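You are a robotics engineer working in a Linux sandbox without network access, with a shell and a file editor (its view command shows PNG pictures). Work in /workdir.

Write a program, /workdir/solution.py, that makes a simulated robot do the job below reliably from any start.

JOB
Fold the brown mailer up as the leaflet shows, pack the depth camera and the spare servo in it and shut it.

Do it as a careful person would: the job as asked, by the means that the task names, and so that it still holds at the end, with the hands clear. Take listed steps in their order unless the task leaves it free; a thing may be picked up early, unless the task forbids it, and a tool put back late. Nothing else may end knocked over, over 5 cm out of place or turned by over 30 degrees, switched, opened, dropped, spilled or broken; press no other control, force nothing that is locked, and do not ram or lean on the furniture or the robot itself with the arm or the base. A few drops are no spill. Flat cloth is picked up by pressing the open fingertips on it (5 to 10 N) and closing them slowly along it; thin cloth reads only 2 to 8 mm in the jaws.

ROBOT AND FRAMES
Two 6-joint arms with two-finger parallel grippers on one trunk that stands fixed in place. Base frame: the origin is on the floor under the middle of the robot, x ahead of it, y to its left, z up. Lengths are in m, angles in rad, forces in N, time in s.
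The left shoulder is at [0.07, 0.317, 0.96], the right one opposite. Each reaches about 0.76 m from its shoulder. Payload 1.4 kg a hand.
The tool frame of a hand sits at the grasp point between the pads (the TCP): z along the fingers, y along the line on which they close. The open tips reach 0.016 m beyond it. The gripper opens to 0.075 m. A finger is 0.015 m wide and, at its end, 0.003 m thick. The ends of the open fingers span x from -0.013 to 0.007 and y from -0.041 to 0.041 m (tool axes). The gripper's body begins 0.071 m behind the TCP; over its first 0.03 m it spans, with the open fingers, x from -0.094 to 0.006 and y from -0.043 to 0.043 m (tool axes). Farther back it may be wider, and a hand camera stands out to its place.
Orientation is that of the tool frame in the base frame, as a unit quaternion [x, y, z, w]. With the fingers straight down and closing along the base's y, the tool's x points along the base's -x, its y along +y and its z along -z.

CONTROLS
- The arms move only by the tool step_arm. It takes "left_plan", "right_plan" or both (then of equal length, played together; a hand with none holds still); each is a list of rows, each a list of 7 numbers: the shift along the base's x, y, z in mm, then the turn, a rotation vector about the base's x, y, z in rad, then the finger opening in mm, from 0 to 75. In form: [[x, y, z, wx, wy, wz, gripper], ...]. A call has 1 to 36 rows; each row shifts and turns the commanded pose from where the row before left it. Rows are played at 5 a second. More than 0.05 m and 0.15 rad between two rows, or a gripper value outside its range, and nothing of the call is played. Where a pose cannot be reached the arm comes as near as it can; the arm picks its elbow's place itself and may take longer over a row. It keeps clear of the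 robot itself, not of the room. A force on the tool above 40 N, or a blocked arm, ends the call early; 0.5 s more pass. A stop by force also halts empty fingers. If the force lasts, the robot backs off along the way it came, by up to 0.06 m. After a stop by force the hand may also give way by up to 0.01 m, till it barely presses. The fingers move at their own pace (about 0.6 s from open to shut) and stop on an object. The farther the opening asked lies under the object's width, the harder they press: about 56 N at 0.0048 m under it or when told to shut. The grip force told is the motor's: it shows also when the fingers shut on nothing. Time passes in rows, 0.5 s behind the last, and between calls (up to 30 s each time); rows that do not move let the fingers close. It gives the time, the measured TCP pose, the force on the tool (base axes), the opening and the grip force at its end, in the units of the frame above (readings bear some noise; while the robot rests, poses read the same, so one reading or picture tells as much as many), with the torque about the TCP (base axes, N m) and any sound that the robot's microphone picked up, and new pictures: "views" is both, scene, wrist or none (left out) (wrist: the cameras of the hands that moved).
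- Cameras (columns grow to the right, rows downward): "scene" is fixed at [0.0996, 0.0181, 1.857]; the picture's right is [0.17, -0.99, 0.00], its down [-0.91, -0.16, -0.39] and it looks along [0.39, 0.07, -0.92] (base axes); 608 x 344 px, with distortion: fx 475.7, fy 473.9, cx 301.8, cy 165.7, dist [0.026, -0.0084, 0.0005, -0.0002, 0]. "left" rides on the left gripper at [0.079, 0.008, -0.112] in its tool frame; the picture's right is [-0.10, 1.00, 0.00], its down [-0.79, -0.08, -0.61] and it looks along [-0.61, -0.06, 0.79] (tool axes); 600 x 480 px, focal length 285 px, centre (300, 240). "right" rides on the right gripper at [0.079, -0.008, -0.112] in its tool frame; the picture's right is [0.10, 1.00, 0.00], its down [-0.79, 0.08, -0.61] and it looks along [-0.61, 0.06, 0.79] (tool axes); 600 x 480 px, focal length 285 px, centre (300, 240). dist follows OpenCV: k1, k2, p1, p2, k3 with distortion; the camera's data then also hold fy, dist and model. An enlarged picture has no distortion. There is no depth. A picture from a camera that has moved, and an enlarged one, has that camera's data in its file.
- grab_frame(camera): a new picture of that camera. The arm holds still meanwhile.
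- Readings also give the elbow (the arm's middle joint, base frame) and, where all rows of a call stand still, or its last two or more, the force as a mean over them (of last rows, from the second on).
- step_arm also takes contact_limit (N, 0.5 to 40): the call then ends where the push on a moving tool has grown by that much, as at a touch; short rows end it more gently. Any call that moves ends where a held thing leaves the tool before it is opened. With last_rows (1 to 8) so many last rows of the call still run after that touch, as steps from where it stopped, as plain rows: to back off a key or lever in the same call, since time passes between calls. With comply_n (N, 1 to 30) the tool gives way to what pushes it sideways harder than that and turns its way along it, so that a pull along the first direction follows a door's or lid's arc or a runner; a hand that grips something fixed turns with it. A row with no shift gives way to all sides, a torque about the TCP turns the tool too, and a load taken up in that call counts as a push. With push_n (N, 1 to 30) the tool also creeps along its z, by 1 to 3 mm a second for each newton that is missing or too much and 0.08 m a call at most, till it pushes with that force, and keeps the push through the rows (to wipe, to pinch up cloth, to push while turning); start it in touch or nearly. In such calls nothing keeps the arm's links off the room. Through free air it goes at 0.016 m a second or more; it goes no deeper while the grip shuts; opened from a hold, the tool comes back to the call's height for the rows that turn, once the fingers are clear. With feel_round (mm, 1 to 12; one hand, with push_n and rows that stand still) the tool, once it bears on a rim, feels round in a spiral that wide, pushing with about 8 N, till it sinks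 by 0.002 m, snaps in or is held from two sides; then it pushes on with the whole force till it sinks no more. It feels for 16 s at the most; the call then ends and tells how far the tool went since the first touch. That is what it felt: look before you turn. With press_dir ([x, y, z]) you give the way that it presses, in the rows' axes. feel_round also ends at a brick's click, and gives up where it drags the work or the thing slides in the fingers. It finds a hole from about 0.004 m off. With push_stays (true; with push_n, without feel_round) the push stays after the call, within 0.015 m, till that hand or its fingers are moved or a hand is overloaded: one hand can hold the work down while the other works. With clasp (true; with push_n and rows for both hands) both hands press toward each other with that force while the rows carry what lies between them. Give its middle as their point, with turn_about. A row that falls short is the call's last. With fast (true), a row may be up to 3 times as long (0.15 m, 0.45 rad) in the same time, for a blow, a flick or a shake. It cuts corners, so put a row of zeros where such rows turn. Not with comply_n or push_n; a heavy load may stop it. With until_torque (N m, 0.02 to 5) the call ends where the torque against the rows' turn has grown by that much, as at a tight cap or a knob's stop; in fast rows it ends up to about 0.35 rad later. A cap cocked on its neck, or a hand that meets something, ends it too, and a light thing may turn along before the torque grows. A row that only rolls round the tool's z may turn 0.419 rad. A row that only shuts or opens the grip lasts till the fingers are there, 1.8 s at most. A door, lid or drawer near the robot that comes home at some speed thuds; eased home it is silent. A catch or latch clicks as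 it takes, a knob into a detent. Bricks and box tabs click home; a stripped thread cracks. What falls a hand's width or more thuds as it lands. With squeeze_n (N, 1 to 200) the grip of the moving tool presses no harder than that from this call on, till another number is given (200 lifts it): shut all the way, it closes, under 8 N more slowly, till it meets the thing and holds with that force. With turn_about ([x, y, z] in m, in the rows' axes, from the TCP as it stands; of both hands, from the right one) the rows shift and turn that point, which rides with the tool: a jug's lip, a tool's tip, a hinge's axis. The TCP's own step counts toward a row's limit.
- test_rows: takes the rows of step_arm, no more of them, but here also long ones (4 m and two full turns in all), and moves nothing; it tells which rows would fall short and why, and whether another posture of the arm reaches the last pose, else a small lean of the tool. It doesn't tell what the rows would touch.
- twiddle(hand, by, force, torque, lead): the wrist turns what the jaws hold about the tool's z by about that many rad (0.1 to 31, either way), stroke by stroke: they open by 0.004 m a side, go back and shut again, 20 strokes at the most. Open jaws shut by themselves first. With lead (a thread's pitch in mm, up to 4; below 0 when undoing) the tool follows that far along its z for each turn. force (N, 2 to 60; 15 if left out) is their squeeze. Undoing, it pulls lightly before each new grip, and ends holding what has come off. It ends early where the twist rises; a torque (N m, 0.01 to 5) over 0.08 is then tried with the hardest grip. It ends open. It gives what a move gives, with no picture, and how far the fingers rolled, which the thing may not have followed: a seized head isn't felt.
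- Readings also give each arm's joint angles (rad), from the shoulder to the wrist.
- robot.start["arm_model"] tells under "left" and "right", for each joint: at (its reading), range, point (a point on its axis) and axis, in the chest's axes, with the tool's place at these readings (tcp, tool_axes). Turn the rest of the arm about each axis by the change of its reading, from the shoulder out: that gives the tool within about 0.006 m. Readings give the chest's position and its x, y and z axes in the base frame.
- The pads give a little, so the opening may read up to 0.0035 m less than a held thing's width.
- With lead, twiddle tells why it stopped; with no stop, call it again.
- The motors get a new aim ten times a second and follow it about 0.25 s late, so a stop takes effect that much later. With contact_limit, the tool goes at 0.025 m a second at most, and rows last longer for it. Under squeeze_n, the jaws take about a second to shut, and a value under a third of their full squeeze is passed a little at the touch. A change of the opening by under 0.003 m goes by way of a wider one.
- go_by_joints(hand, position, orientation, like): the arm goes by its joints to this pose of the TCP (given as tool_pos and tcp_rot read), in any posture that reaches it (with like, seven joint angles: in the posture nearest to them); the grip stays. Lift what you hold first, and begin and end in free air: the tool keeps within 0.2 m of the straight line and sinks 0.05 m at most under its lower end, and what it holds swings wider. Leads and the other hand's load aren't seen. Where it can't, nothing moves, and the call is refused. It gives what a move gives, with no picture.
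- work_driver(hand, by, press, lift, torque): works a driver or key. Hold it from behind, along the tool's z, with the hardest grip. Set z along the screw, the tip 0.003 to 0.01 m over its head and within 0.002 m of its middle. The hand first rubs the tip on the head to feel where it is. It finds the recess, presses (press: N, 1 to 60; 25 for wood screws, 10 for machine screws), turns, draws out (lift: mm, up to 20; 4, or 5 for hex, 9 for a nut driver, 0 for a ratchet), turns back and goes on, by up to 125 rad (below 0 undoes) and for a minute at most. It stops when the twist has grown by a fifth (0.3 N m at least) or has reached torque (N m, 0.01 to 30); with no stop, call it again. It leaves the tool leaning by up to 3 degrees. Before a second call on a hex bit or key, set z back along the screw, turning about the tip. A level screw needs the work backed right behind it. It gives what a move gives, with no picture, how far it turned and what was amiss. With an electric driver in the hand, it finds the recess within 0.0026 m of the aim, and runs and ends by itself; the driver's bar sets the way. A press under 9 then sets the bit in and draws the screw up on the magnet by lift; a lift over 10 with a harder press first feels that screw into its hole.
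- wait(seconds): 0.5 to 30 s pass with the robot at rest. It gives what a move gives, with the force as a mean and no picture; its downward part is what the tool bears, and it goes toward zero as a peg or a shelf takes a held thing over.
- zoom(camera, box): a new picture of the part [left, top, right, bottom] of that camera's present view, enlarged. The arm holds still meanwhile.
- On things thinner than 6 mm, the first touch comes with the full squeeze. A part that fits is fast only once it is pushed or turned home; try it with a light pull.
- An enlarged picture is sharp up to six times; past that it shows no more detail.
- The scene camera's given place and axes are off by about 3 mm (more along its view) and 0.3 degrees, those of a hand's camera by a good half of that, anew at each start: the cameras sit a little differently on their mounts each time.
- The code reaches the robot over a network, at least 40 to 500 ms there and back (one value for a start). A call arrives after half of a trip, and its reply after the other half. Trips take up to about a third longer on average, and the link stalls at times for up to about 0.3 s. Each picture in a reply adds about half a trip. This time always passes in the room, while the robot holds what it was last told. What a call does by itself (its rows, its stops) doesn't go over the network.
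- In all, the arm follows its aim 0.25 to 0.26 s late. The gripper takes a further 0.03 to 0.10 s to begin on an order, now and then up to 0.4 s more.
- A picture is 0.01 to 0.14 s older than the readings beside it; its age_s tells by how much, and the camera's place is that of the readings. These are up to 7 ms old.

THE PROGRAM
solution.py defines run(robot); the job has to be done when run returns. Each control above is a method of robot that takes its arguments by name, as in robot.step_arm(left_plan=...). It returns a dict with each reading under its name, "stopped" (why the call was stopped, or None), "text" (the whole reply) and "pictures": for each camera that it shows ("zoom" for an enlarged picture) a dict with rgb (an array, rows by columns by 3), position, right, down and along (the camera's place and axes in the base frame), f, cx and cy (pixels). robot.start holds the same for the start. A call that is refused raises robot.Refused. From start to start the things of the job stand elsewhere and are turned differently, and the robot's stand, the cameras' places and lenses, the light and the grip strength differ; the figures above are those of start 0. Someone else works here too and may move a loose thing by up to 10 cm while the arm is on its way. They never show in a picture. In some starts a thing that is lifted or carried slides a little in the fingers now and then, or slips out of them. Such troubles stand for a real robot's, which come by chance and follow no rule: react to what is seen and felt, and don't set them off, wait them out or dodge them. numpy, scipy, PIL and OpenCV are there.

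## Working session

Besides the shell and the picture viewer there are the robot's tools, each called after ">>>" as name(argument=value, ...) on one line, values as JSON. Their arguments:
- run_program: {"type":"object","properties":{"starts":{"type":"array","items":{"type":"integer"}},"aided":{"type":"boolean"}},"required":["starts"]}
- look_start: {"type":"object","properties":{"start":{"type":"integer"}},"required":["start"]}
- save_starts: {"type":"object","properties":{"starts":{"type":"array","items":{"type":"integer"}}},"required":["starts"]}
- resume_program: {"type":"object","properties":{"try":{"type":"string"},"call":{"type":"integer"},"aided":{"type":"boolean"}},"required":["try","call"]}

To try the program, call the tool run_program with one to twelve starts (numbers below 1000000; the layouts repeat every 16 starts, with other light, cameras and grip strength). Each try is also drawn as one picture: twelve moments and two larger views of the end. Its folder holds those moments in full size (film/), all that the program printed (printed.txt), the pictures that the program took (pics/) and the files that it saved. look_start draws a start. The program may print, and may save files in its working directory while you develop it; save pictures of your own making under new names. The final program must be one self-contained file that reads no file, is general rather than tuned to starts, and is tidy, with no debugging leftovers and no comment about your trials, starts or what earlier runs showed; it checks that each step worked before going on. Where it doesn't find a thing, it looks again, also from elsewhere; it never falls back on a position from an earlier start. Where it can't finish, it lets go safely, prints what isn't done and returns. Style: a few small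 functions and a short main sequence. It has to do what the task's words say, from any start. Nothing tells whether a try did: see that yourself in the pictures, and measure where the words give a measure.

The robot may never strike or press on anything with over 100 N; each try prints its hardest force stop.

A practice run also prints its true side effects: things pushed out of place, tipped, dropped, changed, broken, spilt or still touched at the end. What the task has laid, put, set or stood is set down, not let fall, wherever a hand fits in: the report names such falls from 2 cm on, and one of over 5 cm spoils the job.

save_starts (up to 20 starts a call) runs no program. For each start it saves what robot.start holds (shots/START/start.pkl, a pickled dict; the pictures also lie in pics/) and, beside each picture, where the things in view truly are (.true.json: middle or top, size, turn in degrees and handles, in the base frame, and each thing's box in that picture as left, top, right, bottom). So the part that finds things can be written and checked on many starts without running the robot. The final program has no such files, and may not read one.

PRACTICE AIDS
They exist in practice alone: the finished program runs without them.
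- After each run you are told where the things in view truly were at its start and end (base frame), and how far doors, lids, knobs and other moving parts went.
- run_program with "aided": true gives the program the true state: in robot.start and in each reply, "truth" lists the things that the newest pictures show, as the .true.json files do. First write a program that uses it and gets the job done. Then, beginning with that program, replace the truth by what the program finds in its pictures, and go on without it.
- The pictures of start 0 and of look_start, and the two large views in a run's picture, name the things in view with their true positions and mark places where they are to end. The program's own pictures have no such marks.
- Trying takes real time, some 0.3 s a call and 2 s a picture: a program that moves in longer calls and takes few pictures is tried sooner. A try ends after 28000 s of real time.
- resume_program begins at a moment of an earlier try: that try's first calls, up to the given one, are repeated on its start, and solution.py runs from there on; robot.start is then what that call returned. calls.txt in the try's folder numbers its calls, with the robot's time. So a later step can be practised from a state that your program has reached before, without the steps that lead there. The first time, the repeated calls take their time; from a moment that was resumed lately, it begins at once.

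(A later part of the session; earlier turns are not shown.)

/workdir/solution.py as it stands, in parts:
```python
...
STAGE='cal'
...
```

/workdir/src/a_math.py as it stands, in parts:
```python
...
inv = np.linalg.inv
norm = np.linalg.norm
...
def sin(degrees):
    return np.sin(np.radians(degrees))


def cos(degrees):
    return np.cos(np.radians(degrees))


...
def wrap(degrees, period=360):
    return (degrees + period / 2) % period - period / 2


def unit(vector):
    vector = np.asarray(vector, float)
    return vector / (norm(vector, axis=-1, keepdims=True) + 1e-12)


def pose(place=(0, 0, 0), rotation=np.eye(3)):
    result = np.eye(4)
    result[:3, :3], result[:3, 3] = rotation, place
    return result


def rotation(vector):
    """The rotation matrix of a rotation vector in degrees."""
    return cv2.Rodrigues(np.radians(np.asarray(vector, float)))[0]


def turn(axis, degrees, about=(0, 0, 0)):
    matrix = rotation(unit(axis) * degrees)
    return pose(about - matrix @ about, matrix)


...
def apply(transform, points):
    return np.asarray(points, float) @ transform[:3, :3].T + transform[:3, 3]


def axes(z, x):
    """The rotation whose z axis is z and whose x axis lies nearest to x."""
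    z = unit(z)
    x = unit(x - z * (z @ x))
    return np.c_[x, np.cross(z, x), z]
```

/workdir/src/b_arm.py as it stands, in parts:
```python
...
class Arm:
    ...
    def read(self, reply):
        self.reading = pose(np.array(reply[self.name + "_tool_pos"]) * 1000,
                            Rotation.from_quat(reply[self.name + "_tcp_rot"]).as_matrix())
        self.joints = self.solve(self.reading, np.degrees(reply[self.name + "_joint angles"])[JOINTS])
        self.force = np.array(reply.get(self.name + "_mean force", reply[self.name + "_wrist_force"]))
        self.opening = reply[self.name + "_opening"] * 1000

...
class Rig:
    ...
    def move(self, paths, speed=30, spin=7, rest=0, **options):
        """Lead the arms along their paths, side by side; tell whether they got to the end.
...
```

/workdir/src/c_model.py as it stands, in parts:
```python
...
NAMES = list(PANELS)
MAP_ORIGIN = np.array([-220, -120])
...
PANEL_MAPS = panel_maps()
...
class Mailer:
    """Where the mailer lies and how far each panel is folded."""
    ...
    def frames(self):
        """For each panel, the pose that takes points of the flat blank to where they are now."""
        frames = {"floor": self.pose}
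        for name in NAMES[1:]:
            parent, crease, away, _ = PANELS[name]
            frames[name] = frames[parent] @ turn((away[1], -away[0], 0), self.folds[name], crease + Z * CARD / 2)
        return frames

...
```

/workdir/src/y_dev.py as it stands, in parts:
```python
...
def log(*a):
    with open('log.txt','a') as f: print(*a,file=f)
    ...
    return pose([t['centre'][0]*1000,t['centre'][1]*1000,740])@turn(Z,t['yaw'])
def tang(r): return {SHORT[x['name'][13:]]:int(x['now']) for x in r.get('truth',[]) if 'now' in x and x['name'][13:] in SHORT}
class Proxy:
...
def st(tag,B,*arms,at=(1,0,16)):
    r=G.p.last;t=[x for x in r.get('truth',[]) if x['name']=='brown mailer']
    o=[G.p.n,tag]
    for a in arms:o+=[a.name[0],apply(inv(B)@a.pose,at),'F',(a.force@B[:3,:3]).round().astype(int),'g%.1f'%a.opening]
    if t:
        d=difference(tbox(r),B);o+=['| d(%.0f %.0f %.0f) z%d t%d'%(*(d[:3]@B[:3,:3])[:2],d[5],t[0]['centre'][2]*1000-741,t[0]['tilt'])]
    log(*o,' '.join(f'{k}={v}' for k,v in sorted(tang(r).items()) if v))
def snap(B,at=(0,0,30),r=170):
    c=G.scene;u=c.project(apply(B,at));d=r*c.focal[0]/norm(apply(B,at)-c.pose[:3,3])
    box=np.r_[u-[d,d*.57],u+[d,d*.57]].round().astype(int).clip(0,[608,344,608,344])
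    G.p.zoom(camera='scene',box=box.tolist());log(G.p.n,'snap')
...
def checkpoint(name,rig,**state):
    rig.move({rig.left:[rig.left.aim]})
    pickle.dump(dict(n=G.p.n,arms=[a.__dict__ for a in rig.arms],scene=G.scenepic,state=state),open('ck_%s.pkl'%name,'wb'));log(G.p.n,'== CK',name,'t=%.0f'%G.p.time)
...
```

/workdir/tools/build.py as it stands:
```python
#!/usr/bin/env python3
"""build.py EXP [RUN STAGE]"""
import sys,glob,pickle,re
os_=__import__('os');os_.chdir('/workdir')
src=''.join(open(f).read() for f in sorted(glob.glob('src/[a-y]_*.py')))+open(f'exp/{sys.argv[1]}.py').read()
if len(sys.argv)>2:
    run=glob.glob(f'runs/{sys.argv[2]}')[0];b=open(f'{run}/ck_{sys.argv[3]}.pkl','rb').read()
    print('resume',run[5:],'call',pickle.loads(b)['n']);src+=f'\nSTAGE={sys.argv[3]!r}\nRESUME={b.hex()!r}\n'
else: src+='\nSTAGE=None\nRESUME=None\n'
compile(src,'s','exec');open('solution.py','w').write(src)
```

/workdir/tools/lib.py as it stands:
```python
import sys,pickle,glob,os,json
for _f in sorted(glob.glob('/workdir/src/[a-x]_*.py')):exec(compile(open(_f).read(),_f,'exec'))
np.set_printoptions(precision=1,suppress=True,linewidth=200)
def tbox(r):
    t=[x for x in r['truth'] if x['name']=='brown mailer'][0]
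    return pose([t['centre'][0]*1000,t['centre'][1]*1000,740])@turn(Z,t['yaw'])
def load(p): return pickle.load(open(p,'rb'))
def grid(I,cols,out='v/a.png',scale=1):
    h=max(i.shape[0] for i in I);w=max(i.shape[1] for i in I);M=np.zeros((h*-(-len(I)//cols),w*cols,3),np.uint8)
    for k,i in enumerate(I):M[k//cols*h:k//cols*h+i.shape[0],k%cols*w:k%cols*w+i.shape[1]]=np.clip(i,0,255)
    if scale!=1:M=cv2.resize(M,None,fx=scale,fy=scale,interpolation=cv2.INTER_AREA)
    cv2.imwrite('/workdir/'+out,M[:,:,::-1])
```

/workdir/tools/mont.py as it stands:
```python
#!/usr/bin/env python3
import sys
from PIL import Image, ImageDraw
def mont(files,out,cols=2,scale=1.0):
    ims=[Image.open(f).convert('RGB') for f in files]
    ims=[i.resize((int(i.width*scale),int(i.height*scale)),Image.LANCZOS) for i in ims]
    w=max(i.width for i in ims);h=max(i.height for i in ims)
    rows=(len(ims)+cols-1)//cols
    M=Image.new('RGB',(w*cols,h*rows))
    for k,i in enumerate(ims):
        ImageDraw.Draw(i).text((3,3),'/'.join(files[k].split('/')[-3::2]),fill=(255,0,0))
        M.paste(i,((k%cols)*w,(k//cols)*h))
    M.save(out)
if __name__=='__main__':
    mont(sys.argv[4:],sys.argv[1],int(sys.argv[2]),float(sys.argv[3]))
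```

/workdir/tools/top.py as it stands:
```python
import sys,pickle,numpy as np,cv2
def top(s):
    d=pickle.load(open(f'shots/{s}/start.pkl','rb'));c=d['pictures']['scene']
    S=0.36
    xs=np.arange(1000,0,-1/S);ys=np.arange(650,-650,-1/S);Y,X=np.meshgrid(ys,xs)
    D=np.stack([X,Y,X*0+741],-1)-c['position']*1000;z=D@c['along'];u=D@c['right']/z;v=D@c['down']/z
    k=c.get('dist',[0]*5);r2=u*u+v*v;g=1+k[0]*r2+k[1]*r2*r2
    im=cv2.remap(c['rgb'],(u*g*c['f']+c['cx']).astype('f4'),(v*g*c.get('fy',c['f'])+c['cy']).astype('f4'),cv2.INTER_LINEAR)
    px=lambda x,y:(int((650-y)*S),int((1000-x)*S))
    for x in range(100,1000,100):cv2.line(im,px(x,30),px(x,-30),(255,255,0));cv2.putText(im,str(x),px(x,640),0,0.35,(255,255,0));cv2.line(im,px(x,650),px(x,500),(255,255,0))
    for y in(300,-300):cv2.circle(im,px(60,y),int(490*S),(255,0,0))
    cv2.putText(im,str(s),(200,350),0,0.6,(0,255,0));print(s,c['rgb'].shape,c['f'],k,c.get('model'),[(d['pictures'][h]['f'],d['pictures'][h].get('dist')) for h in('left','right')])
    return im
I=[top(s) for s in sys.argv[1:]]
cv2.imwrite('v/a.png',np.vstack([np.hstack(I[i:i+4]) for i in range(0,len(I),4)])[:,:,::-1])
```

```bash
cd /workdir && cat > exp/e1.py <<'E'
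def experiment(rig,stage,B):
    for a,c,d,lean,tw,sq in((rig.left,np.array([-141,-25,0]),-X,0,-Y,8),(rig.left,np.array([-40,-44,0]),-Y,20,-X,12)):
        R=axes(-Z*cos(lean)-tw*sin(lean),tw);s=-np.sign(R[:,1]@d)
        def P(h,roll,g):
            p=c+Z*h;return B@turn(np.cross(d,Z),roll,p)@pose(p,R)@pose(-np.array([6.5,s*g/2,16]))
        def S(t):
            st(t+' A%s'%apply(inv(B)@a.pose,(6.5,s*a.opening/2,16)),B,a,at=(6.5,-s*a.opening/2,16))
        rig.move({a:[(P(60,-2,74),74),P(8,-2,74)]},rest=2);snap(B);S('above')
        for h in(4,2.5,1):
            rig.move({a:[(P(h,-2,74),74)]},speed=3,rest=2);S('h%.1f'%h)
        rig.move({a:[(P(1,-2,68),66)]},rest=5,squeeze_n=sq);S('close')
        rig.move({a:[(P(-4,-2,68),66)]},speed=3,rest=2);S('press')
        rig.move({a:[(P(-4,-2,66),50)]},rest=4);S('sq')
        for roll in(1,3,5,8,12,20,30,40):
            rig.move({a:[P(-5-roll*.2,roll,66)]},spin=4,rest=0);S('roll%d'%roll)
        snap(B)
        rig.move({a:[(a.aim,75)]},rest=3);S('open')
        rig.move({a:[P(40,30,75)]},rest=3);S('up')
    checkpoint('e1',rig,B=B)
E
python3 tools/build.py e1 014_start13 cal
cat > tools/last.sh <<'E'
cd /workdir; for d in $(ls -d runs/* | tail -${1:-1}); do echo "## $d"; cut -c1-${2:-220} $d/log.txt; done
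E
chmod +x tools/last.sh
```

```text
resume 014_start13 call 29
```

>>> resume_program(try="014_start13", call=29, aided=true)

```text
start 13: the program ran to its end; ended at 99 s after 39 calls; force stops 0; side effects: none; picture: runs/016_start13/film.png
truly, at the start (base frame, m): brown mailer middle [0.406, 0.044, 0.741], turned -89.0 degrees; depth camera middle [0.596, -0.143, 0.749], turned 156.0 degrees; brown mailer inside top [0.41, 0.044, 0.743], turned -89.0 degrees; spare servo middle [0.51, 0.295, 0.75], turned 0.0 degrees; brown mailer left inner wall middle [0.402, 0.225, 0.741], turned to -0.0 degrees (shut 90.0, open 0.0); brown mailer right inner wall middle [0.409, -0.137, 0.741], turned to -0.0 degrees (shut 90.0, open 0.0); brown mailer left wall top middle [0.403, 0.192, 0.741], turned to -0.0 degrees (shut 90.0, open 0.0); brown mailer right wall top middle [0.408, -0.104, 0.741], turned to -0.0 degrees (shut 90.0, open 0.0)
truly, at the end (base frame, m): brown mailer middle [0.396, 0.044, 0.742], turned -90.0 degrees; depth camera middle [0.596, -0.143, 0.749], turned 156.0 degrees; brown mailer inside top [0.4, 0.044, 0.743], turned -90.0 degrees; spare servo middle [0.51, 0.295, 0.75], turned 0.0 degrees; brown mailer front wall middle [0.314, 0.045, 0.743], turned to 2.9 degrees (shut 90.0, open 0.0); brown mailer left front ear middle [0.316, 0.147, 0.743], turned to 0.0 degrees (shut 90.0, open 0.0); brown mailer left outer wall middle [0.396, 0.158, 0.742], turned to 0.0 degrees (shut 90.0, open 0.0); brown mailer left wall top middle [0.397, 0.192, 0.742], turned to 0.8 degrees (shut 90.0, open 0.0); brown mailer right front ear middle [0.314, -0.058, 0.743], turned to 0.2 degrees (shut 90.0, open 0.0); brown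 mailer left inner wall middle [0.397, 0.224, 0.75], turned to 16.4 degrees (shut 90.0, open 0.0); brown mailer back wall middle [0.478, 0.044, 0.742], turned to -0.0 degrees (shut 90.0, open 0.0); brown mailer left back ear middle [0.477, 0.146, 0.742], turned to 0.0 degrees (shut 90.0, open 0.0); brown mailer right outer wall middle [0.395, -0.07, 0.742], turned to 0.1 degrees (shut 90.0, open 0.0); brown mailer right inner wall middle [0.394, -0.136, 0.742], turned to -0.0 degrees (shut 90.0, open 0.0); brown mailer right wall top middle [0.395, -0.104, 0.742], turned to -0.0 degrees (shut 90.0, open 0.0); brown mailer right back ear middle [0.476, -0.059, 0.742], turned to 0.0 degrees (shut 90.0, open 0.0)
truly, parts that move: brown mailer left inner wall turns from 90 (shut) to 0 (open) degrees: -0 at the start, -0 to 41 on the way, 16.4 at the end; brown mailer right inner wall turns from 90 (shut) to 0 (open) degrees: -0 at the start, -0 to -0 on the way, -0 at the end; brown mailer left wall top turns from 90 (shut) to 0 (open) degrees: -0 at the start, -0 to 7.3 on the way, 0.8 at the end; brown mailer right wall top turns from 90 (shut) to 0 (open) degrees: -0 at the start, -0 to -0 on the way, -0 at the end; brown mailer left front ear turns from 90 (shut) to 0 (open) degrees: -0 at the start, -0 to -0 on the way, 0 at the end; brown mailer left outer wall turns from 90 (shut) to 0 (open) degrees: -0 at the start, -0.2 to 0.1 on the way, 0 at the end; brown mailer left back ear turns from 90 (shut) to 0 (open) degrees: 0 at the start, 0 to 0 on the way, 0 at the end; brown mailer right front ear turns from 90 (shut) to 0 (open) degrees: -0 at the start, -0 to 0.2 on the way, 0.2 at the end
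```

```bash
/workdir/tools/last.sh
```

```text
## runs/016_start13
31 snap
31 above A[-144.   -27.4    9.2] l [-218.8  -27.     7.3] F [-1 -1  2] g74.9 | d(0 0 0) z0 t0 
32 h4.0 A[-144.1  -27.1    4.9] l [-218.9  -26.7    3. ] F [-1 -4  2] g74.9 | d(0 0 0) z0 t0 
33 h2.5 A[-143.8  -25.9    3.6] l [-218.7  -25.5    1.6] F [0 0 3] g74.9 | d(0 0 0) z0 t0 
34 h1.0 A[-143.9  -26.6    2.4] l [-218.7  -26.2    0.5] F [-2 -4  4] g74.9 | d(0 0 0) z0 t0 
35 close A[-144.5  -26.4    2.3] l [-209.9  -26.1    0.1] F [-2  0  4] g65.5 | d(0 0 0) z1 t0 
36 press A[-144.4  -26.9    1.1] l [-209.9  -26.6   -1.1] F [-3  3 14] g65.5 | d(0 0 0) z1 t0 
37 sq A[-144.6  -26.9    1.2] l [-208.2  -26.5   -1. ] F [-4  0 15] g63.6 | d(0 0 0) z1 t0 
38 roll1 A[-144.1  -27.1    1. ] l [-207.7  -26.6    1.8] F [-4 -1 16] g63.6 | d(-0 -1 0) z1 t0 Li=2 Lt=1
39 roll3 A[-144.4  -27.2    1. ] l [-207.9  -26.6    3.9] F [-4 -2 17] g63.6 | d(-0 -1 0) z1 t0 Li=3 Lt=2
40 roll5 A[-144.4  -27.2    1. ] l [-207.8  -26.6    6.2] F [-4  1 18] g63.6 | d(-0 -1 0) z1 t0 Li=4 Lt=3
41 roll8 A[-145.6  -27.1    1.1] l [-206.6  -26.5    9.7] F [-4 -1 18] g61.6 | d(-0 -1 0) z1 t0 Li=8 Lt=3
42 roll12 A[-145.5  -27.1    0.8] l [-205.7  -26.4   13.6] F [-3  1 20] g61.6 | d(-0 -1 0) z1 t0 Li=11 Lt=4
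43 roll20 A[-145.6  -27.5    0.9] l [-203.   -26.6   22.2] F [ 0  2 20] g61.2 | d(-0 -1 0) z1 t0 Li=17 Lt=7
44 roll30 A[-146.9  -26.4    1.3] l [-199.1  -25.7   32.6] F [ 2  0 18] g60.8 | d(-0 -1 0) z1 t0 Li=28 Lt=7
45 roll40 A[-149.5  -26.9    2.4] l [-194.   -24.6   42.1] F [ 2  0 16] g59.7 | d(-1 -6 -2) z1 t0 Li=41 Lt=6
46 snap
47 open A[-149.8  -27.3    1.6] l [-203.3  -23.8   52.1] F [ 3  2 17] g73.7 | d(-2 -7 -2) z1 t0 Li=16
48 up A[-143.4  -27.3   39.9] l [-207.7  -27.6   78.3] F [ 3  4 -1] g74.9 | d(-2 -7 -2) z1 t0 Li=16
50 snap
50 above A[-42.3 -44.5   9.4] l [ -41.3 -119.3    7.1] F [0 0 2] g74.9 | d(-2 -7 -2) z1 t0 Li=16
51 h4.0 A[-42.6 -43.6   5.5] l [ -41.8 -118.5    3.2] F [ 0 -1  3] g74.9 | d(-2 -7 -2) z1 t0 Li=16
52 h2.5 A[-42.1 -43.9   3.5] l [ -41.5 -118.7    1.1] F [ 0 -1  3] g74.9 | d(-2 -7 -2) z1 t0 Li=16
53 h1.0 A[-42.8 -43.3   2.7] l [ -42.  -118.1    0.3] F [-1 -2  5] g74.9 | d(-2 -7 -2) z1 t0 Li=16
54 close A[-41.6 -45.1   2.3] l [ -41.  -115.3    0.7] F [-3 -6  9] g70.2 | d(-1 -4 -2) z0 t0 Li=16
55 press A[-41.4 -44.1   1.1] l [ -41.2 -112.4   -1.1] F [-4 -6 22] g68.3 | d(-1 -3 -2) z0 t0 Li=16
56 sq A[-41.5 -44.    1. ] l [ -41.1 -111.8   -1. ] F [-2 -7 20] g67.9 | d(-1 -3 -2) z0 t0 Li=16
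57 roll1 A[-41.6 -43.6   0.4] l [ -41.  -111.5    1.5] F [-3 -7 22] g67.9 | d(-1 -2 -2) z0 t0 F=3 Li=16
58 roll3 A[-41.5 -43.6   0.8] l [ -41.  -111.4    4.3] F [-2 -7 24] g67.9 | d(-1 -2 -2) z0 t0 F=5 Li=16
59 roll5 A[-41.5 -43.8   0.7] l [ -41.1 -111.1    6.6] F [-3 -7 22] g67.5 | d(-1 -2 -2) z0 t0 F=8 Li=16
60 roll8 A[-41.5 -43.6   1. ] l [ -40.9 -110.4   10.5] F [-3 -5 20] g67.5 | d(-1 -2 -2) z0 t0 F=11 Li=16
61 roll12 A[-41.3 -43.6   0.8] l [ -40.8 -109.6   14.9] F [-3 -4 22] g67.5 | d(-1 -2 -2) z0 t0 F=16 Li=16
62 roll20 A[-38.9 -47.9   1.8] l [-38.2 -94.9  18.6] F [-3  0 17] g49.9 | d(-0 -4 -2) z0 t0 F=2 Li=16
63 roll30 A[-39.5 -48.    1.8] l [-38.5 -91.3  26.8] F [-1  3 17] g49.9 | d(-0 -4 -2) z0 t0 F=2 Li=16
64 roll40 A[-38.9 -50.8   2.6] l [-37.6 -88.5  35.1] F [-1  1 13] g49.9 | d(-0 -7 -1) z0 t0 F=2 Li=16
65 snap
66 open A[-39.1 -51.5   1.7] l [ -36.7 -105.4   53.1] F [-2  1 16] g74.5 | d(-0 -9 -1) z0 t0 F=2 Li=16
67 up A[-41.1 -47.3  39.3] l [ -41.4 -111.6   77.9] F [ 1  4 -1] g74.9 | d(-0 -10 -1) z1 t0 F=2 Li=16
68 == CK e1 t=99
end t=99
```

```bash
cd /workdir
sed -i "s/:int(x\['now'\])/:round(x['now'],1)/; s/sorted(tang(r).items()) if v)/sorted(tang(r).items()) if abs(v)>.9)/" src/y_dev.py
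cat > tools/plan.py <<'E'
exec(open('/workdir/tools/lib.py').read())
from scipy.spatial import cKDTree
DT=np.array([cv2.distanceTransform((~m).astype('u1'),cv2.DIST_L2,5)/2 for m in PANEL_MAPS])
def boxpts(lo,hi,s=9):
    g=np.stack(np.meshgrid(*[np.linspace(a,b,max(2,int((b-a)/s)+2)) for a,b in zip(lo,hi)]),-1).reshape(-1,3)
    return g[((g==lo)|(g==hi)).any(1)]
_C={}
def cloud(g):
    g=round(g)
    if g not in _C:
        P=[]
        for z in np.arange(16,-61,-4):
            x0=np.interp(-z,[-16,0,20,37,44,49],[-4,-20,-38,-58,-75,-93]);t=np.interp(-z,[-15,0,15,28,48],[2,4,7.5,13,24])
            for x in np.linspace(x0,6.5,int((6.5-x0)/9)+2):
                for y in(g/2,g/2+t):P+=[(x,y,z),(x,-y,z)]
        P=[np.array(P),boxpts((-94,-43,-100),(6,43,-62),12),boxpts((0,-10,-128),(76,10,-112),12),boxpts((72,-20,-135),(98,20,-105),12)]
        P+=[np.array([(-44+r*cos(a),r*sin(a),z) for z,r in((-115,30),(-130,30),(-145,38),(-165,42),(-185,38),(-200,20)) for a in range(0,360,24)])]
        _C[g]=np.vstack(P)
    return _C[g]
def ori(az,tilt,roll=0):
    """fingers point toward azimuth az (box frame), tilt from vertical; roll 0: camera on the low/back side"""
    return axes([cos(az)*sin(tilt),sin(az)*sin(tilt),-cos(tilt)],np.array([-cos(az)*cos(tilt),-sin(az)*cos(tilt),-sin(tilt)]))@rotation(Z*roll)
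def H(p,R,at=(1,0,16)): return pose(p,R)@pose(-np.array(at,float))
def BOX(x0,y0=0,yaw=-90): return pose([x0,y0,740])@turn(Z,yaw)
def ik(T,side):
    """side -1 left. returns margins dict and arm points"""
    W=apply(T,(-44,0,-166));b=np.array([60,-side*300,960]);e=unit((W-b)*[1,1,0]);z=T[:3,2];l=np.cross(Z,e)
    u=unit(z-l*(z@l));p3=W-74*u;s=b+20*e;d=norm(p3-s)
    el=np.degrees(np.arctan2((p3-s)[2],(p3-s)@e));dd=min(d,515.9)
    up=el+np.degrees(np.arccos((264**2+dd**2-252**2)/(2*264*dd)));p2=s+264*(e*cos(up)+Z*sin(up))
    fe=np.degrees(np.arctan2((p3-p2)[2],(p3-p2)@e));j4=wrap(fe-np.degrees(np.arctan2(u[2],u@e))-13.8)
    a4=np.cross(u,l);j6=np.degrees(np.arctan2(np.cross(-a4,T[:3,0])@-z,-a4@T[:3,0]));j5=np.degrees(np.arcsin(z@l))
    pts=np.array([p2+(p3-p2)*t for t in np.linspace(0,1,8)]+[p3+a4*45,W+a4*55,W])
    return dict(reach=(505-d)/2,j4=88-abs(j4),j5=78-abs(j5),j6=118-abs(j6)),pts,(j4,j5,j6)
def pdist(M,P,names=None):
    out={}
    for i,(n,f) in enumerate(M.frames().items() if isinstance(M,Mailer) else M):
        q=(P-f[:3,3])@f[:3,:3];s=(q[:,:2]-MAP_ORIGIN)*2+.5;c=np.clip(s,0,(879,799))
        out[n]=np.hypot(DT[i,c[:,1].astype(int),c[:,0].astype(int)]+norm(s-c,axis=1)/2,np.maximum(abs(q[:,2]-1.5)-1.5,0))
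    return out
def margins(key,boxes,leaf=None):
    """key: (frames, {side:(T_box,grip,{panel:tiplen})})"""
    F,hands=key;m={};C={}
    def put(k,v): m[k]=min(m.get(k,1e9),v)
    for s,(T,g,touch) in hands.items():
        c=cloud(g);P=C[s]=apply(T,c);depth=16-c[:,2];h='LR'[s>0]
        scale=np.clip(depth/50,.35,1)
        for n,d in pdist(F,P).items():put(h+str(n).replace("'",'').replace(' ',''),((d-1)/scale)[depth>=touch.get(n,0)].min())
        put(h+'table',(P[:,2]/scale)[depth>=touch.get('table',0)].min())
    for B in boxes:
        A={}
        for s,(T,g,touch) in hands.items():
            r,pts,_=ik(B@T,s);h='LR'[s>0];W=apply(B,C[s][::3]);A[s]=np.vstack([W,pts]),np.r_[np.zeros(len(W)),np.full(len(pts),36)]
            for k,v in r.items():put(h+k,v)
            P,R=A[s];put(h+'body',(np.hypot(np.maximum(P[:,0]-150,0),np.maximum(P[:,2]-880,0))-R).min()-5)
            if leaf:put(h+'leaf',(np.hypot(np.maximum(B[0,3]+leaf-P[:,0],0),np.maximum(P[:,2]-960,0))-R).min())
        if len(A)==2:put('arms',(norm(A[1][0][:,None]-A[-1][0],axis=2)-A[1][1][:,None]-A[-1][1]).min()-15)
    return m
def FR(folds): return list(Mailer(np.eye(4),folds).frames().items())
def worst(keys,boxes,leaf=None,cut=-1e9):
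    m={}
    for i,k in enumerate(keys):
        for n,v in margins(k,boxes,leaf).items():
            if v<m.get(n,(1e9,))[0]:m[n]=(v,i)
        if min(m.values())[0]<cut:break
    return sorted((v,n,i) for n,(v,i) in m.items())
def fmt(w,n=5): return ' '.join('%s@%d=%.0f'%(k,i,v) for v,k,i in w[:n])
def search(make,lo,hi,boxes,leaf=None,n=300,top=3,seed=0,it=120):
    rng=np.random.default_rng(seed);lo,hi=np.array(lo,float),np.array(hi,float)
    def f(x,cut=-1e9):
        w=worst(make(*x),boxes,leaf,cut);return -3*np.log(sum(np.exp(-v/3) for v,_,_ in w)),w
    R=[];cut=-1e9
    for _ in range(n):
        x=rng.uniform(lo,hi);R.append((*f(x,cut),x));R=sorted(R,key=lambda r:-r[0])[:top]
        if len(R)==top:cut=R[-1][0]
    for s,w,x in R:
        for k in range(it):
            y=np.clip(x+rng.normal(size=len(x))*(hi-lo)*.08*(1-k/it*.85)*(rng.random(len(x))<.6),lo,hi);s2,w2=f(y,s)
            if s2>s:s,w,x=s2,w2,y
        print(x.round(),fmt(w,6))
def draw(key,eye=(150,-600,400),size=420,B=None):
    F,hands=key;eye=np.array(eye,float);C=inv(pose(eye,axes(np.array([0,20,70])-eye,np.cross(np.array([0,20,70])-eye,Z+1e-3*Y))));im=np.full((size,size,3),(120,150,190),np.uint8);items=[]
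    pj=lambda P:(lambda q:(q[:,:2]/q[:,2:]*size*1.45+size/2,q[:,2]))(apply(C,P))
    for i,(n,f) in enumerate(F):
        r,c=np.nonzero(PANEL_MAPS[i,::3,::3]);u,d=pj(apply(f,np.c_[c*1.5+MAP_ORIGIN[0],r*1.5+MAP_ORIGIN[1],0*r+1.5]))
        e=cv2.erode(PANEL_MAPS[i,::3,::3].astype('u1'),np.ones((3,3)))[r,c]
        items.append((u,d,np.outer(.4+.6*e,np.array([230,190,140])*(.65+.35*abs(f[:3,2]@unit([.3,.5,.8]))))))
    for s,(T,g,_) in hands.items():
        u,d=pj(apply(T,cloud(g)));items.append((u,d,np.tile([200,0,0] if s>0 else [0,90,0],(len(d),1))))
    u,d,c=map(np.concatenate,zip(*items));o=np.argsort(-d);u=u[o].astype(int).clip(0,size-2)
    u=(u[:,None]+np.array([(0,0),(0,1),(1,0),(1,1)])).reshape(-1,2);im[u[:,1],u[:,0]]=np.repeat(c[o],4,0)
    return im
def on(folds,panel,p): return apply(Mailer(np.eye(4),folds).frames()[panel],p)
E
cat > tools/p1.py <<'E'
exec(open('/workdir/tools/plan.py').read())
import time;t=time.time()
# pusher for back wall, right hand, constant orientation in ranges
for ths,pt,pan in(((25,50,75,100),(52,225,-2),'flap'),((50,75,100,130,165),(55,200,-2),'lid'),((60,90,110,130,150,170),(70,100,-2),'back')):
    Fs=[(FR({'back':th}),on({'back':th},pan,pt)) for th in ths]
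    print(ths,pt)
    search(lambda az,t,r:[(F,{1:(H(p,ori(az,t,r)),0,{pan:25,('back ear',1):25})}) for F,p in Fs],(120,0,-120),(280,100,120),[BOX(330),BOX(400)],n=200,it=80,top=2)
print(time.time()-t)
E
python3 tools/p1.py
```

```text
(25, 50, 75, 100) (52, 225, -2)
[120.  57. -75.] Rflap@3=9 Rlid@0=12 R(wing,1)@0=22 Rj6@0=42 Rj4@0=54 Rback@0=55
[166.  71.  56.] Rlid@0=11 Rflap@3=13 Rreach@0=14 Rj5@0=17 R(wing,1)@0=22 Rtable@0=45
(50, 75, 100, 130, 165) (55, 200, -2)
[144.  21. 105.] Rflap@0=-3 R(wing,1)@0=11 Rreach@0=12 Rbody@4=13 Rlid@1=16 Rj6@4=22
[152.  28. -22.] Rflap@1=-3 Rlid@1=16 Rbody@4=17 Rreach@0=17 R(wing,1)@0=19 Rj4@0=42
(60, 90, 110, 130, 150, 170) (70, 100, -2)
[182.  45.  82.] R(wing,1)@0=-2 R(backear,1)@1=8 Rlid@0=8 Rback@0=19 Rflap@0=21 Rfloor@5=21
[150.  58.  61.] R(wing,1)@3=-2 R(backear,1)@2=5 Rlid@3=6 Rfloor@5=16 R(inner,1)@5=17 R(top,1)@5=17
11.099488258361816
```

```bash
cd /workdir
python3 - <<'E'
s=open('/workdir/tools/plan.py').read()
s=s.replace("[depth>=touch.get(n,0)].min())\n","[depth>=abs(touch.get(n,0))].min())\n        for n,f in F:\n            if n==next(iter(touch),0) and g<5:put(h+'face',np.degrees(np.arcsin(-np.sign(touch[n])*f[:3,2]@T[:3,2]))+3)\n")
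s=s.replace("(P[:,2]/scale)[depth>=touch.get('table',0)]","(P[:,2]/scale)[depth>=30]")
open('/workdir/tools/plan.py','w').write(s)
E
cat > tools/p1.py <<'E'
exec(open('/workdir/tools/plan.py').read())
def pinch(c,d,tw,g,roll,lean=0):
    c=np.array(c,float);R=axes(-Z*cos(lean)-tw*sin(lean),tw);s=-np.sign(R[:,1]@d)
    return turn(np.cross(d,Z),roll,c)@pose(c,R)@pose(-np.array([1,s*g/2,16]))
ALL={n:30 for n in NAMES}
for phi,y0 in((60,30),(75,30),(75,70),(90,60)):
    Bs=[BOX(x,y0,-90-phi) for x in(335,440)];print('==',phi,y0)
    print('front',fmt(worst([(FR({}),{-1:(pinch((35,-45,3),-Y,X,67,r),67,ALL)}) for r in(0,20,42)],Bs),4))
    print('flap',fmt(worst([(FR({}),{1:(pinch((25,205,3),Y,X,61,r),61,ALL)}) for r in(0,20,42)],Bs),4))
    f=lambda th:{'back':th,'front':16,'flap':20,'lid':min(th,10)}
    print('b1',fmt(worst([(FR(f(th)),{-1:(H((0,15,3),ori(90,45,90)),0,{'floor':30}),1:(H(on(f(th),'flap',(0,248,-3)),ori(270,57,-90)),6,{'flap':-45})}) for th in(0,30,60,80,100)],Bs)))
    f=lambda th:{'back':th,'front':16,'flap':16}
    print('b2',fmt(worst([(FR(f(th)),{**({-1:(H((0,-15,3),ori(90,47,90)),0,{'floor':30})} if th<135 else {}),1:(H(on(f(th),'back',(0,103,-2)),ori(270,t,-90)),0,{'back':-25,'lid':25})}) for th,t in((55,72),(90,55),(125,40),(168,30))],Bs)))
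    f=lambda th:{'back':90,'front':th,'flap':16}
    for nm,y,ths in(('f1',-25,(16,50,90)),('f2',5,(50,90,128))):
        K=[(FR(f(th)),on(f(th),'front',(-25,-100,-3))) for th in ths];print(nm,end=' ')
        search(lambda az,t,r:[(F,{1:(H((25,y,3),ori(az,t,r)),0,{'floor':30}),-1:(H(p,ori(90,57,90)),6,{'front':-45})}) for F,p in K],(140,20,-40),(220,55,40),Bs,n=30,it=50,top=1)
grid([draw((FR(f(60)),{-1:(H((0,15,3),ori(90,45,90)),0,{}),1:(H((0,248,3),ori(270,57,-90)),60,{})}))],1)
E
python3 tools/p1.py
```

```text
== 60 30
front Lj4@2=-27 Lreach@2=-20 Lbody@0=17 Lfloor@2=26
flap Rreach@0=-5 Rj4@0=12 Rlid@2=26 Rtable@2=30
b1 Rj6@4=-60 Rreach@0=-34 Rj4@1=-31 Lj6@0=9 Rtable@0=16
b2 Rj6@3=-62 Rj4@0=-24 Rreach@0=-5 Lfront@0=6 L(frontear,1)@0=6
f1 [194.  29.   7.] Lbody@0=-25 Lj4@0=-18 Lj6@0=-1 Rfront@2=8 Rflap@0=9 arms@2=11
f2 [197.  20.  16.] Lj4@0=-4 Lbody@0=-1 Rlid@0=0 Lj6@0=1 Rflap@0=2 R(wing,1)@0=5
== 75 30
front Lj4@2=-23 Lreach@2=-16 Lfloor@2=26 Lbody@0=27
flap Rreach@2=12 Rj4@2=20 Rlid@2=26 Rtable@2=30
b1 Rj6@3=-59 Lj6@0=-8 Rj4@1=8 Rtable@0=16 Lfront@0=17
b2 Rj6@1=-58 Lj6@0=-11 Rj5@0=6 Lfront@0=6 L(frontear,1)@0=6
f1 [196.  22.   9.] Lj6@0=-27 Rfront@2=7 arms@2=7 Rflap@0=9 Rbody@0=13 Ltable@0=17
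f2 [197.  20.  16.] Lj6@0=-23 Rlid@0=0 Rflap@0=2 R(wing,1)@0=5 Rfront@2=6 Rback@0=7
== 75 70
front Lj4@2=-15 Lreach@2=-3 Lfloor@2=26 Lbody@0=27
flap Rreach@2=-1 Rj4@2=7 Rlid@2=26 Rtable@2=30
b1 Rj6@2=-58 Lj6@0=-14 Rj4@1=16 Rtable@0=16 Lfront@0=17
b2 Rj6@0=-61 Lj6@0=-18 Rj5@0=6 Lfront@0=6 L(frontear,1)@0=6
f1 [196.  22.   9.] Lj6@0=-40 Rfront@2=7 arms@2=7 Rflap@0=9 Rbody@0=13 Ltable@0=17
f2 [197.  20.  16.] Lj6@0=-34 Rlid@0=0 Rflap@0=2 R(wing,1)@0=5 Rfront@2=6 Rback@0=7
== 90 60
front Lj4@2=-4 Lreach@2=1 Lfloor@2=26 Ltable@2=30
flap Rj4@2=5 Rreach@2=9 Rlid@2=26 Rtable@2=30
b1 Rj6@1=-61 Lj6@0=-34 Rtable@0=16 Lfront@0=17 L(frontear,1)@0=17
b2 Lj6@0=-40 Rj6@1=-23 Lfront@0=6 L(frontear,1)@0=6 Rj5@0=13
f1 [194.  22.   8.] Lj6@1=-62 Rfront@2=6 arms@2=7 Rflap@0=11 Rbody@0=12 Ltable@0=17
f2 [197.  20.  16.] Lj6@0=-62 Rlid@0=0 Rflap@0=2 R(wing,1)@0=5 Rfront@2=6 Rback@0=7
```

View /workdir/v/a.png

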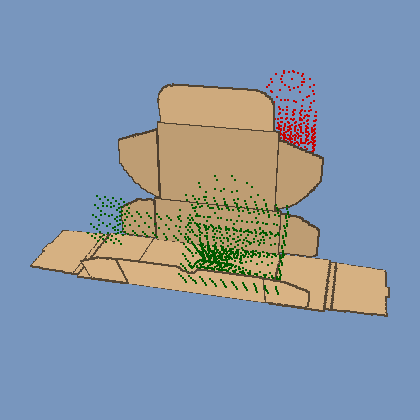

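```bash
cd /workdir && sed -i 's/for phi,y0 in.*/for phi,y0 in((75,50),(90,40),(90,75),(100,60)):/; s/for x in(335,440)/for x in(335,395)/; s/(35,-45,3),-Y,X,67,r)/(-22,-45,3),-Y,X,67,r,8)/; s/(25,205,3),Y,X,61,r)/(0,205,3),Y,X,61,r,8)/; s/ori(90,\([0-9]*\),90)/ori(90,\1,-90)/g; s/ori(270,\([0-9t]*\),-90)/ori(270,\1,90)/g; s/H((25,y,3)/H((10,y,3)/; /^grid/d' tools/p1.py && python3 tools/p1.py
```

```text
== 75 50
front Lj4@2=-7 Lreach@2=0 Lfloor@2=25 Ltable@2=29
flap Rlid@2=25 Rtable@2=29 Rreach@2=29 Rj4@2=34
b1 Rreach@0=4 Rj4@1=6 Rtable@0=16 Lfront@0=17 L(frontear,-1)@0=17
b2 Rj5@0=6 Lfront@0=6 L(frontear,-1)@0=6 R(wing,-1)@0=14 Rlid@0=14
f1 [192.  29.   4.] Rfront@2=6 arms@2=7 Rflap@0=10 Rbody@0=17 Ltable@0=17 Rlid@0=20
f2 [166.  34. -10.] Rfront@2=-1 arms@2=7 Rlid@0=9 Rbody@0=10 Rback@0=14 R(wing,1)@0=15
== 90 40
front Lj4@2=2 Lreach@2=2 Lfloor@2=25 Ltable@2=29
flap Rlid@2=25 Rj4@2=26 Rtable@2=29 R(wing,-1)@2=37
b1 Rtable@0=16 Lfront@0=17 L(frontear,-1)@0=17 Rj5@1=21 Lfloor@0=23
b2 Lfront@0=6 L(frontear,-1)@0=6 Rj5@0=10 R(wing,-1)@0=14 Rlid@0=14
f1 [189.  32.   7.] Rfront@2=5 Rflap@0=11 arms@2=11 Rbody@0=13 Ltable@0=17 Lj5@0=21
f2 [166.  34. -10.] Rfront@2=-1 arms@2=7 Rlid@0=9 Rbody@0=12 Rback@0=14 R(wing,1)@0=15
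== 90 75
front Lj4@2=12 Lreach@2=15 Lfloor@2=25 Ltable@2=29
flap Rj4@2=18 Rlid@2=25 Rreach@2=25 Rtable@2=29
b1 Rtable@0=16 Lfront@0=17 L(frontear,-1)@0=17 Rj5@1=21 Lfloor@0=23
b2 Lfront@0=6 L(frontear,-1)@0=6 Rj5@0=13 R(wing,-1)@0=14 Rlid@0=14
f1 [189.  32.   7.] Rfront@2=5 Rflap@0=11 arms@2=11 Rbody@0=13 Ltable@0=17 Lj5@1=21
f2 [166.  34. -10.] Rfront@2=-1 arms@2=7 Rlid@0=9 Rbody@0=12 Rback@0=14 R(wing,1)@0=15
== 100 60
front Lreach@2=15 Lj4@2=18 Lfloor@2=25 Ltable@2=29
flap Rj4@2=16 Rbody@0=23 Rlid@2=25 Rtable@2=29
b1 Rtable@0=16 Lfront@0=17 L(frontear,-1)@0=17 Rbody@0=21 Rj5@0=21
b2 Lfront@0=6 L(frontear,-1)@0=6 R(wing,-1)@0=14 Rlid@0=14 Rj4@0=19
f1 [190.  31.   5.] Rfront@2=6 arms@2=10 Rflap@0=11 Ltable@0=17 Rbody@0=19 Rlid@0=21
f2 [164.  36. -11.] Rfront@2=-1 arms@2=7 Rlid@0=10 Rbody@0=14 Rback@0=16 R(wing,1)@0=17
```

```bash
cd /workdir && cat > tools/p2.py <<'E'
exec(open('/workdir/tools/plan.py').read())
Bs=[BOX(x) for x in(370,415)]
f=lambda th:{'back':90,'front':th,'flap':16}
K=[(FR(f(th)),on(f(th),'front',(40,-100,-3))) for th in(16,50,90)];print('f1')
search(lambda a,b,c,az,t,r:[(F,{-1:(H((-30,-25,3),ori(a,b,c)),0,{'floor':30}),1:(H(p,ori(az,t,r)),6,{'front':-45})}) for F,p in K],(-20,20,-40,90,45,-100),(50,55,40,170,60,100),Bs,n=100,it=80,top=2)
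K=[(FR(f(th)),on(f(th),'front',(-22,-102,-2))) for th in(50,90,130,168)];print('f2')
search(lambda a,az,t,r,t2:[(F,{-1:(H((-160,0,3),ori(0,a,0)),70,{('inner',-1):30,('outer',-1):30,('top',-1):30}),1:(H(p,ori(az,t+(t2-t)*i/3,r)),0,{'front':-25})}) for i,(F,p) in enumerate(K)],(10,90,35,-100,10),(45,170,60,100,50),Bs,n=100,it=80,top=2)
G=lambda a,x:(H((x,-51.5,40),ori(0,a,0)),6,{'front':70,('front ear',-1):70})
for ear,y in(('front ear',-85),('back ear',85)):
    f=lambda th:{'back':90,'front':90,'flap':16,(ear,1):th}
    K=[(FR(f(th)),on(f(th),(ear,1),(115,y,-3))) for th in(0,45,90,125,160)];print(ear)
    def mk(a,u,v,r,u2,v2,r2):
        def R(i):
            w=np.array([u,v,r])+(np.array([u2,v2,r2])-[u,v,r])*i/4
            return rotation([-w[1],w[0],0])@rotation(Z*w[2])@axes(-Z,X)
        return [(F,{-1:G(a,-40),1:(H(p,R(i)),0,{(ear,1):-35})}) for i,(F,p) in enumerate(K)]
    search(mk,(15,-10,-45,-100,-10,-45,-100),(35,50,30,30,50,30,30),Bs,200,n=300,it=150,top=2)
f=lambda th:{'back':90,'front':90,'flap':16,('wing',1):th,**{(n,s):90 for s in(1,-1) for n in('outer','top','inner','front ear','back ear')}}
for ths in((0,50,100),(55,90,125,160)):
    K=[(FR(f(th)),on(f(th),('wing',1),(113,170,-3))) for th in ths];print('wing',ths)
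    search(lambda az,t,r,az2:[(F,{-1:G(25,-40),1:(H(p,ori(az+(az2-az)*i/(len(K)-1),t,r)),0,{('wing',1):-25})}) for i,(F,p) in enumerate(K)],(100,20,-120,100),(230,100,120,200),Bs,200,n=200,it=100,top=2)
E
python3 tools/p2.py
```

```text
f1
[-15.  29.  -5. 165.  48. -33.] Lfront@2=8 L(frontear,-1)@2=10 Lflap@0=11 Rfront@1=15 arms@2=15 L(wing,-1)@0=16
[-15.  30.  -6. 157.  47. -36.] Lfront@2=8 Lflap@0=10 L(frontear,-1)@2=10 arms@2=15 Rbody@0=16 L(wing,-1)@0=16
f2
[ 45. 120.  46. -43.  21.] Rface@0=5 Rbody@0=8 R(wing,-1)@3=12 Rlid@3=15 L(wing,-1)@0=18 Ltable@0=20
[ 28. 138.  57. -12.  45.] L(wing,-1)@0=5 Rface@0=8 Rbody@0=11 Rfront@0=15 Rtable@0=20 Rfloor@3=21
front ear
[ 34.  26. -33. -10.  50.  16.  16.] Rfront@4=14 R(frontear,1)@4=15 R(wing,1)@4=15 Rflap@4=23 Rj5@4=25 R(inner,1)@4=27
[ 28.  18. -25.   9.  50.  17.  16.] R(wing,1)@4=14 Rfront@4=14 R(frontear,1)@4=15 arms@3=21 Rflap@4=23 Rj5@4=25
back ear
[  35.   47.   10.   20.   48.  -45. -100.] R(wing,1)@1=-1 Rface@0=12 Rback@4=12 Rlid@3=15 Rj4@4=16 Rj6@0=18
[ 26.  50.   4. -50.  50. -22.  20.] R(wing,1)@2=-1 Rface@0=6 Rleaf@0=8 Rlid@2=11 arms@4=14 R(frontear,1)@4=16
wing (0, 50, 100)
[194.  54.   9. 146.] Rface@0=14 R(wing,1)@0=18 Rj4@0=19 L(top,-1)@0=20 L(inner,-1)@0=20 Rj5@0=24
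[194.  54.   5. 117.] Rface@0=15 R(wing,1)@0=18 Rj4@0=18 L(top,-1)@0=20 L(inner,-1)@0=20 Rj6@0=24
wing (55, 90, 125, 160)
[170.  58. 105. 132.] L(top,-1)@0=20 L(inner,-1)@0=20 Rlid@3=22 arms@3=22 R(wing,1)@3=22 Rj6@3=22
[151.  70.  63. 126.] L(top,-1)@0=20 L(inner,-1)@0=20 arms@3=21 Rlid@3=23 Rj4@2=24 R(wing,1)@3=24
```

```bash
cd /workdir && python3 tools/top.py 0 1 2 3 4 5 6 7 8 9 10 11 12 13 14 15 >/dev/null; ls runs/013_start5/film; python3 tools/mont.py v/b.png 2 0.8 $(ls runs/013_start5/film/* | tail -2)
```

```text
00_0s.png
01_8s.png
02_17s.png
03_17s.png
04_28s.png
05_34s.png
06_43s.png
07_52s.png
08_61s.png
09_61s.png
10_68s.png
11_68s.png
```

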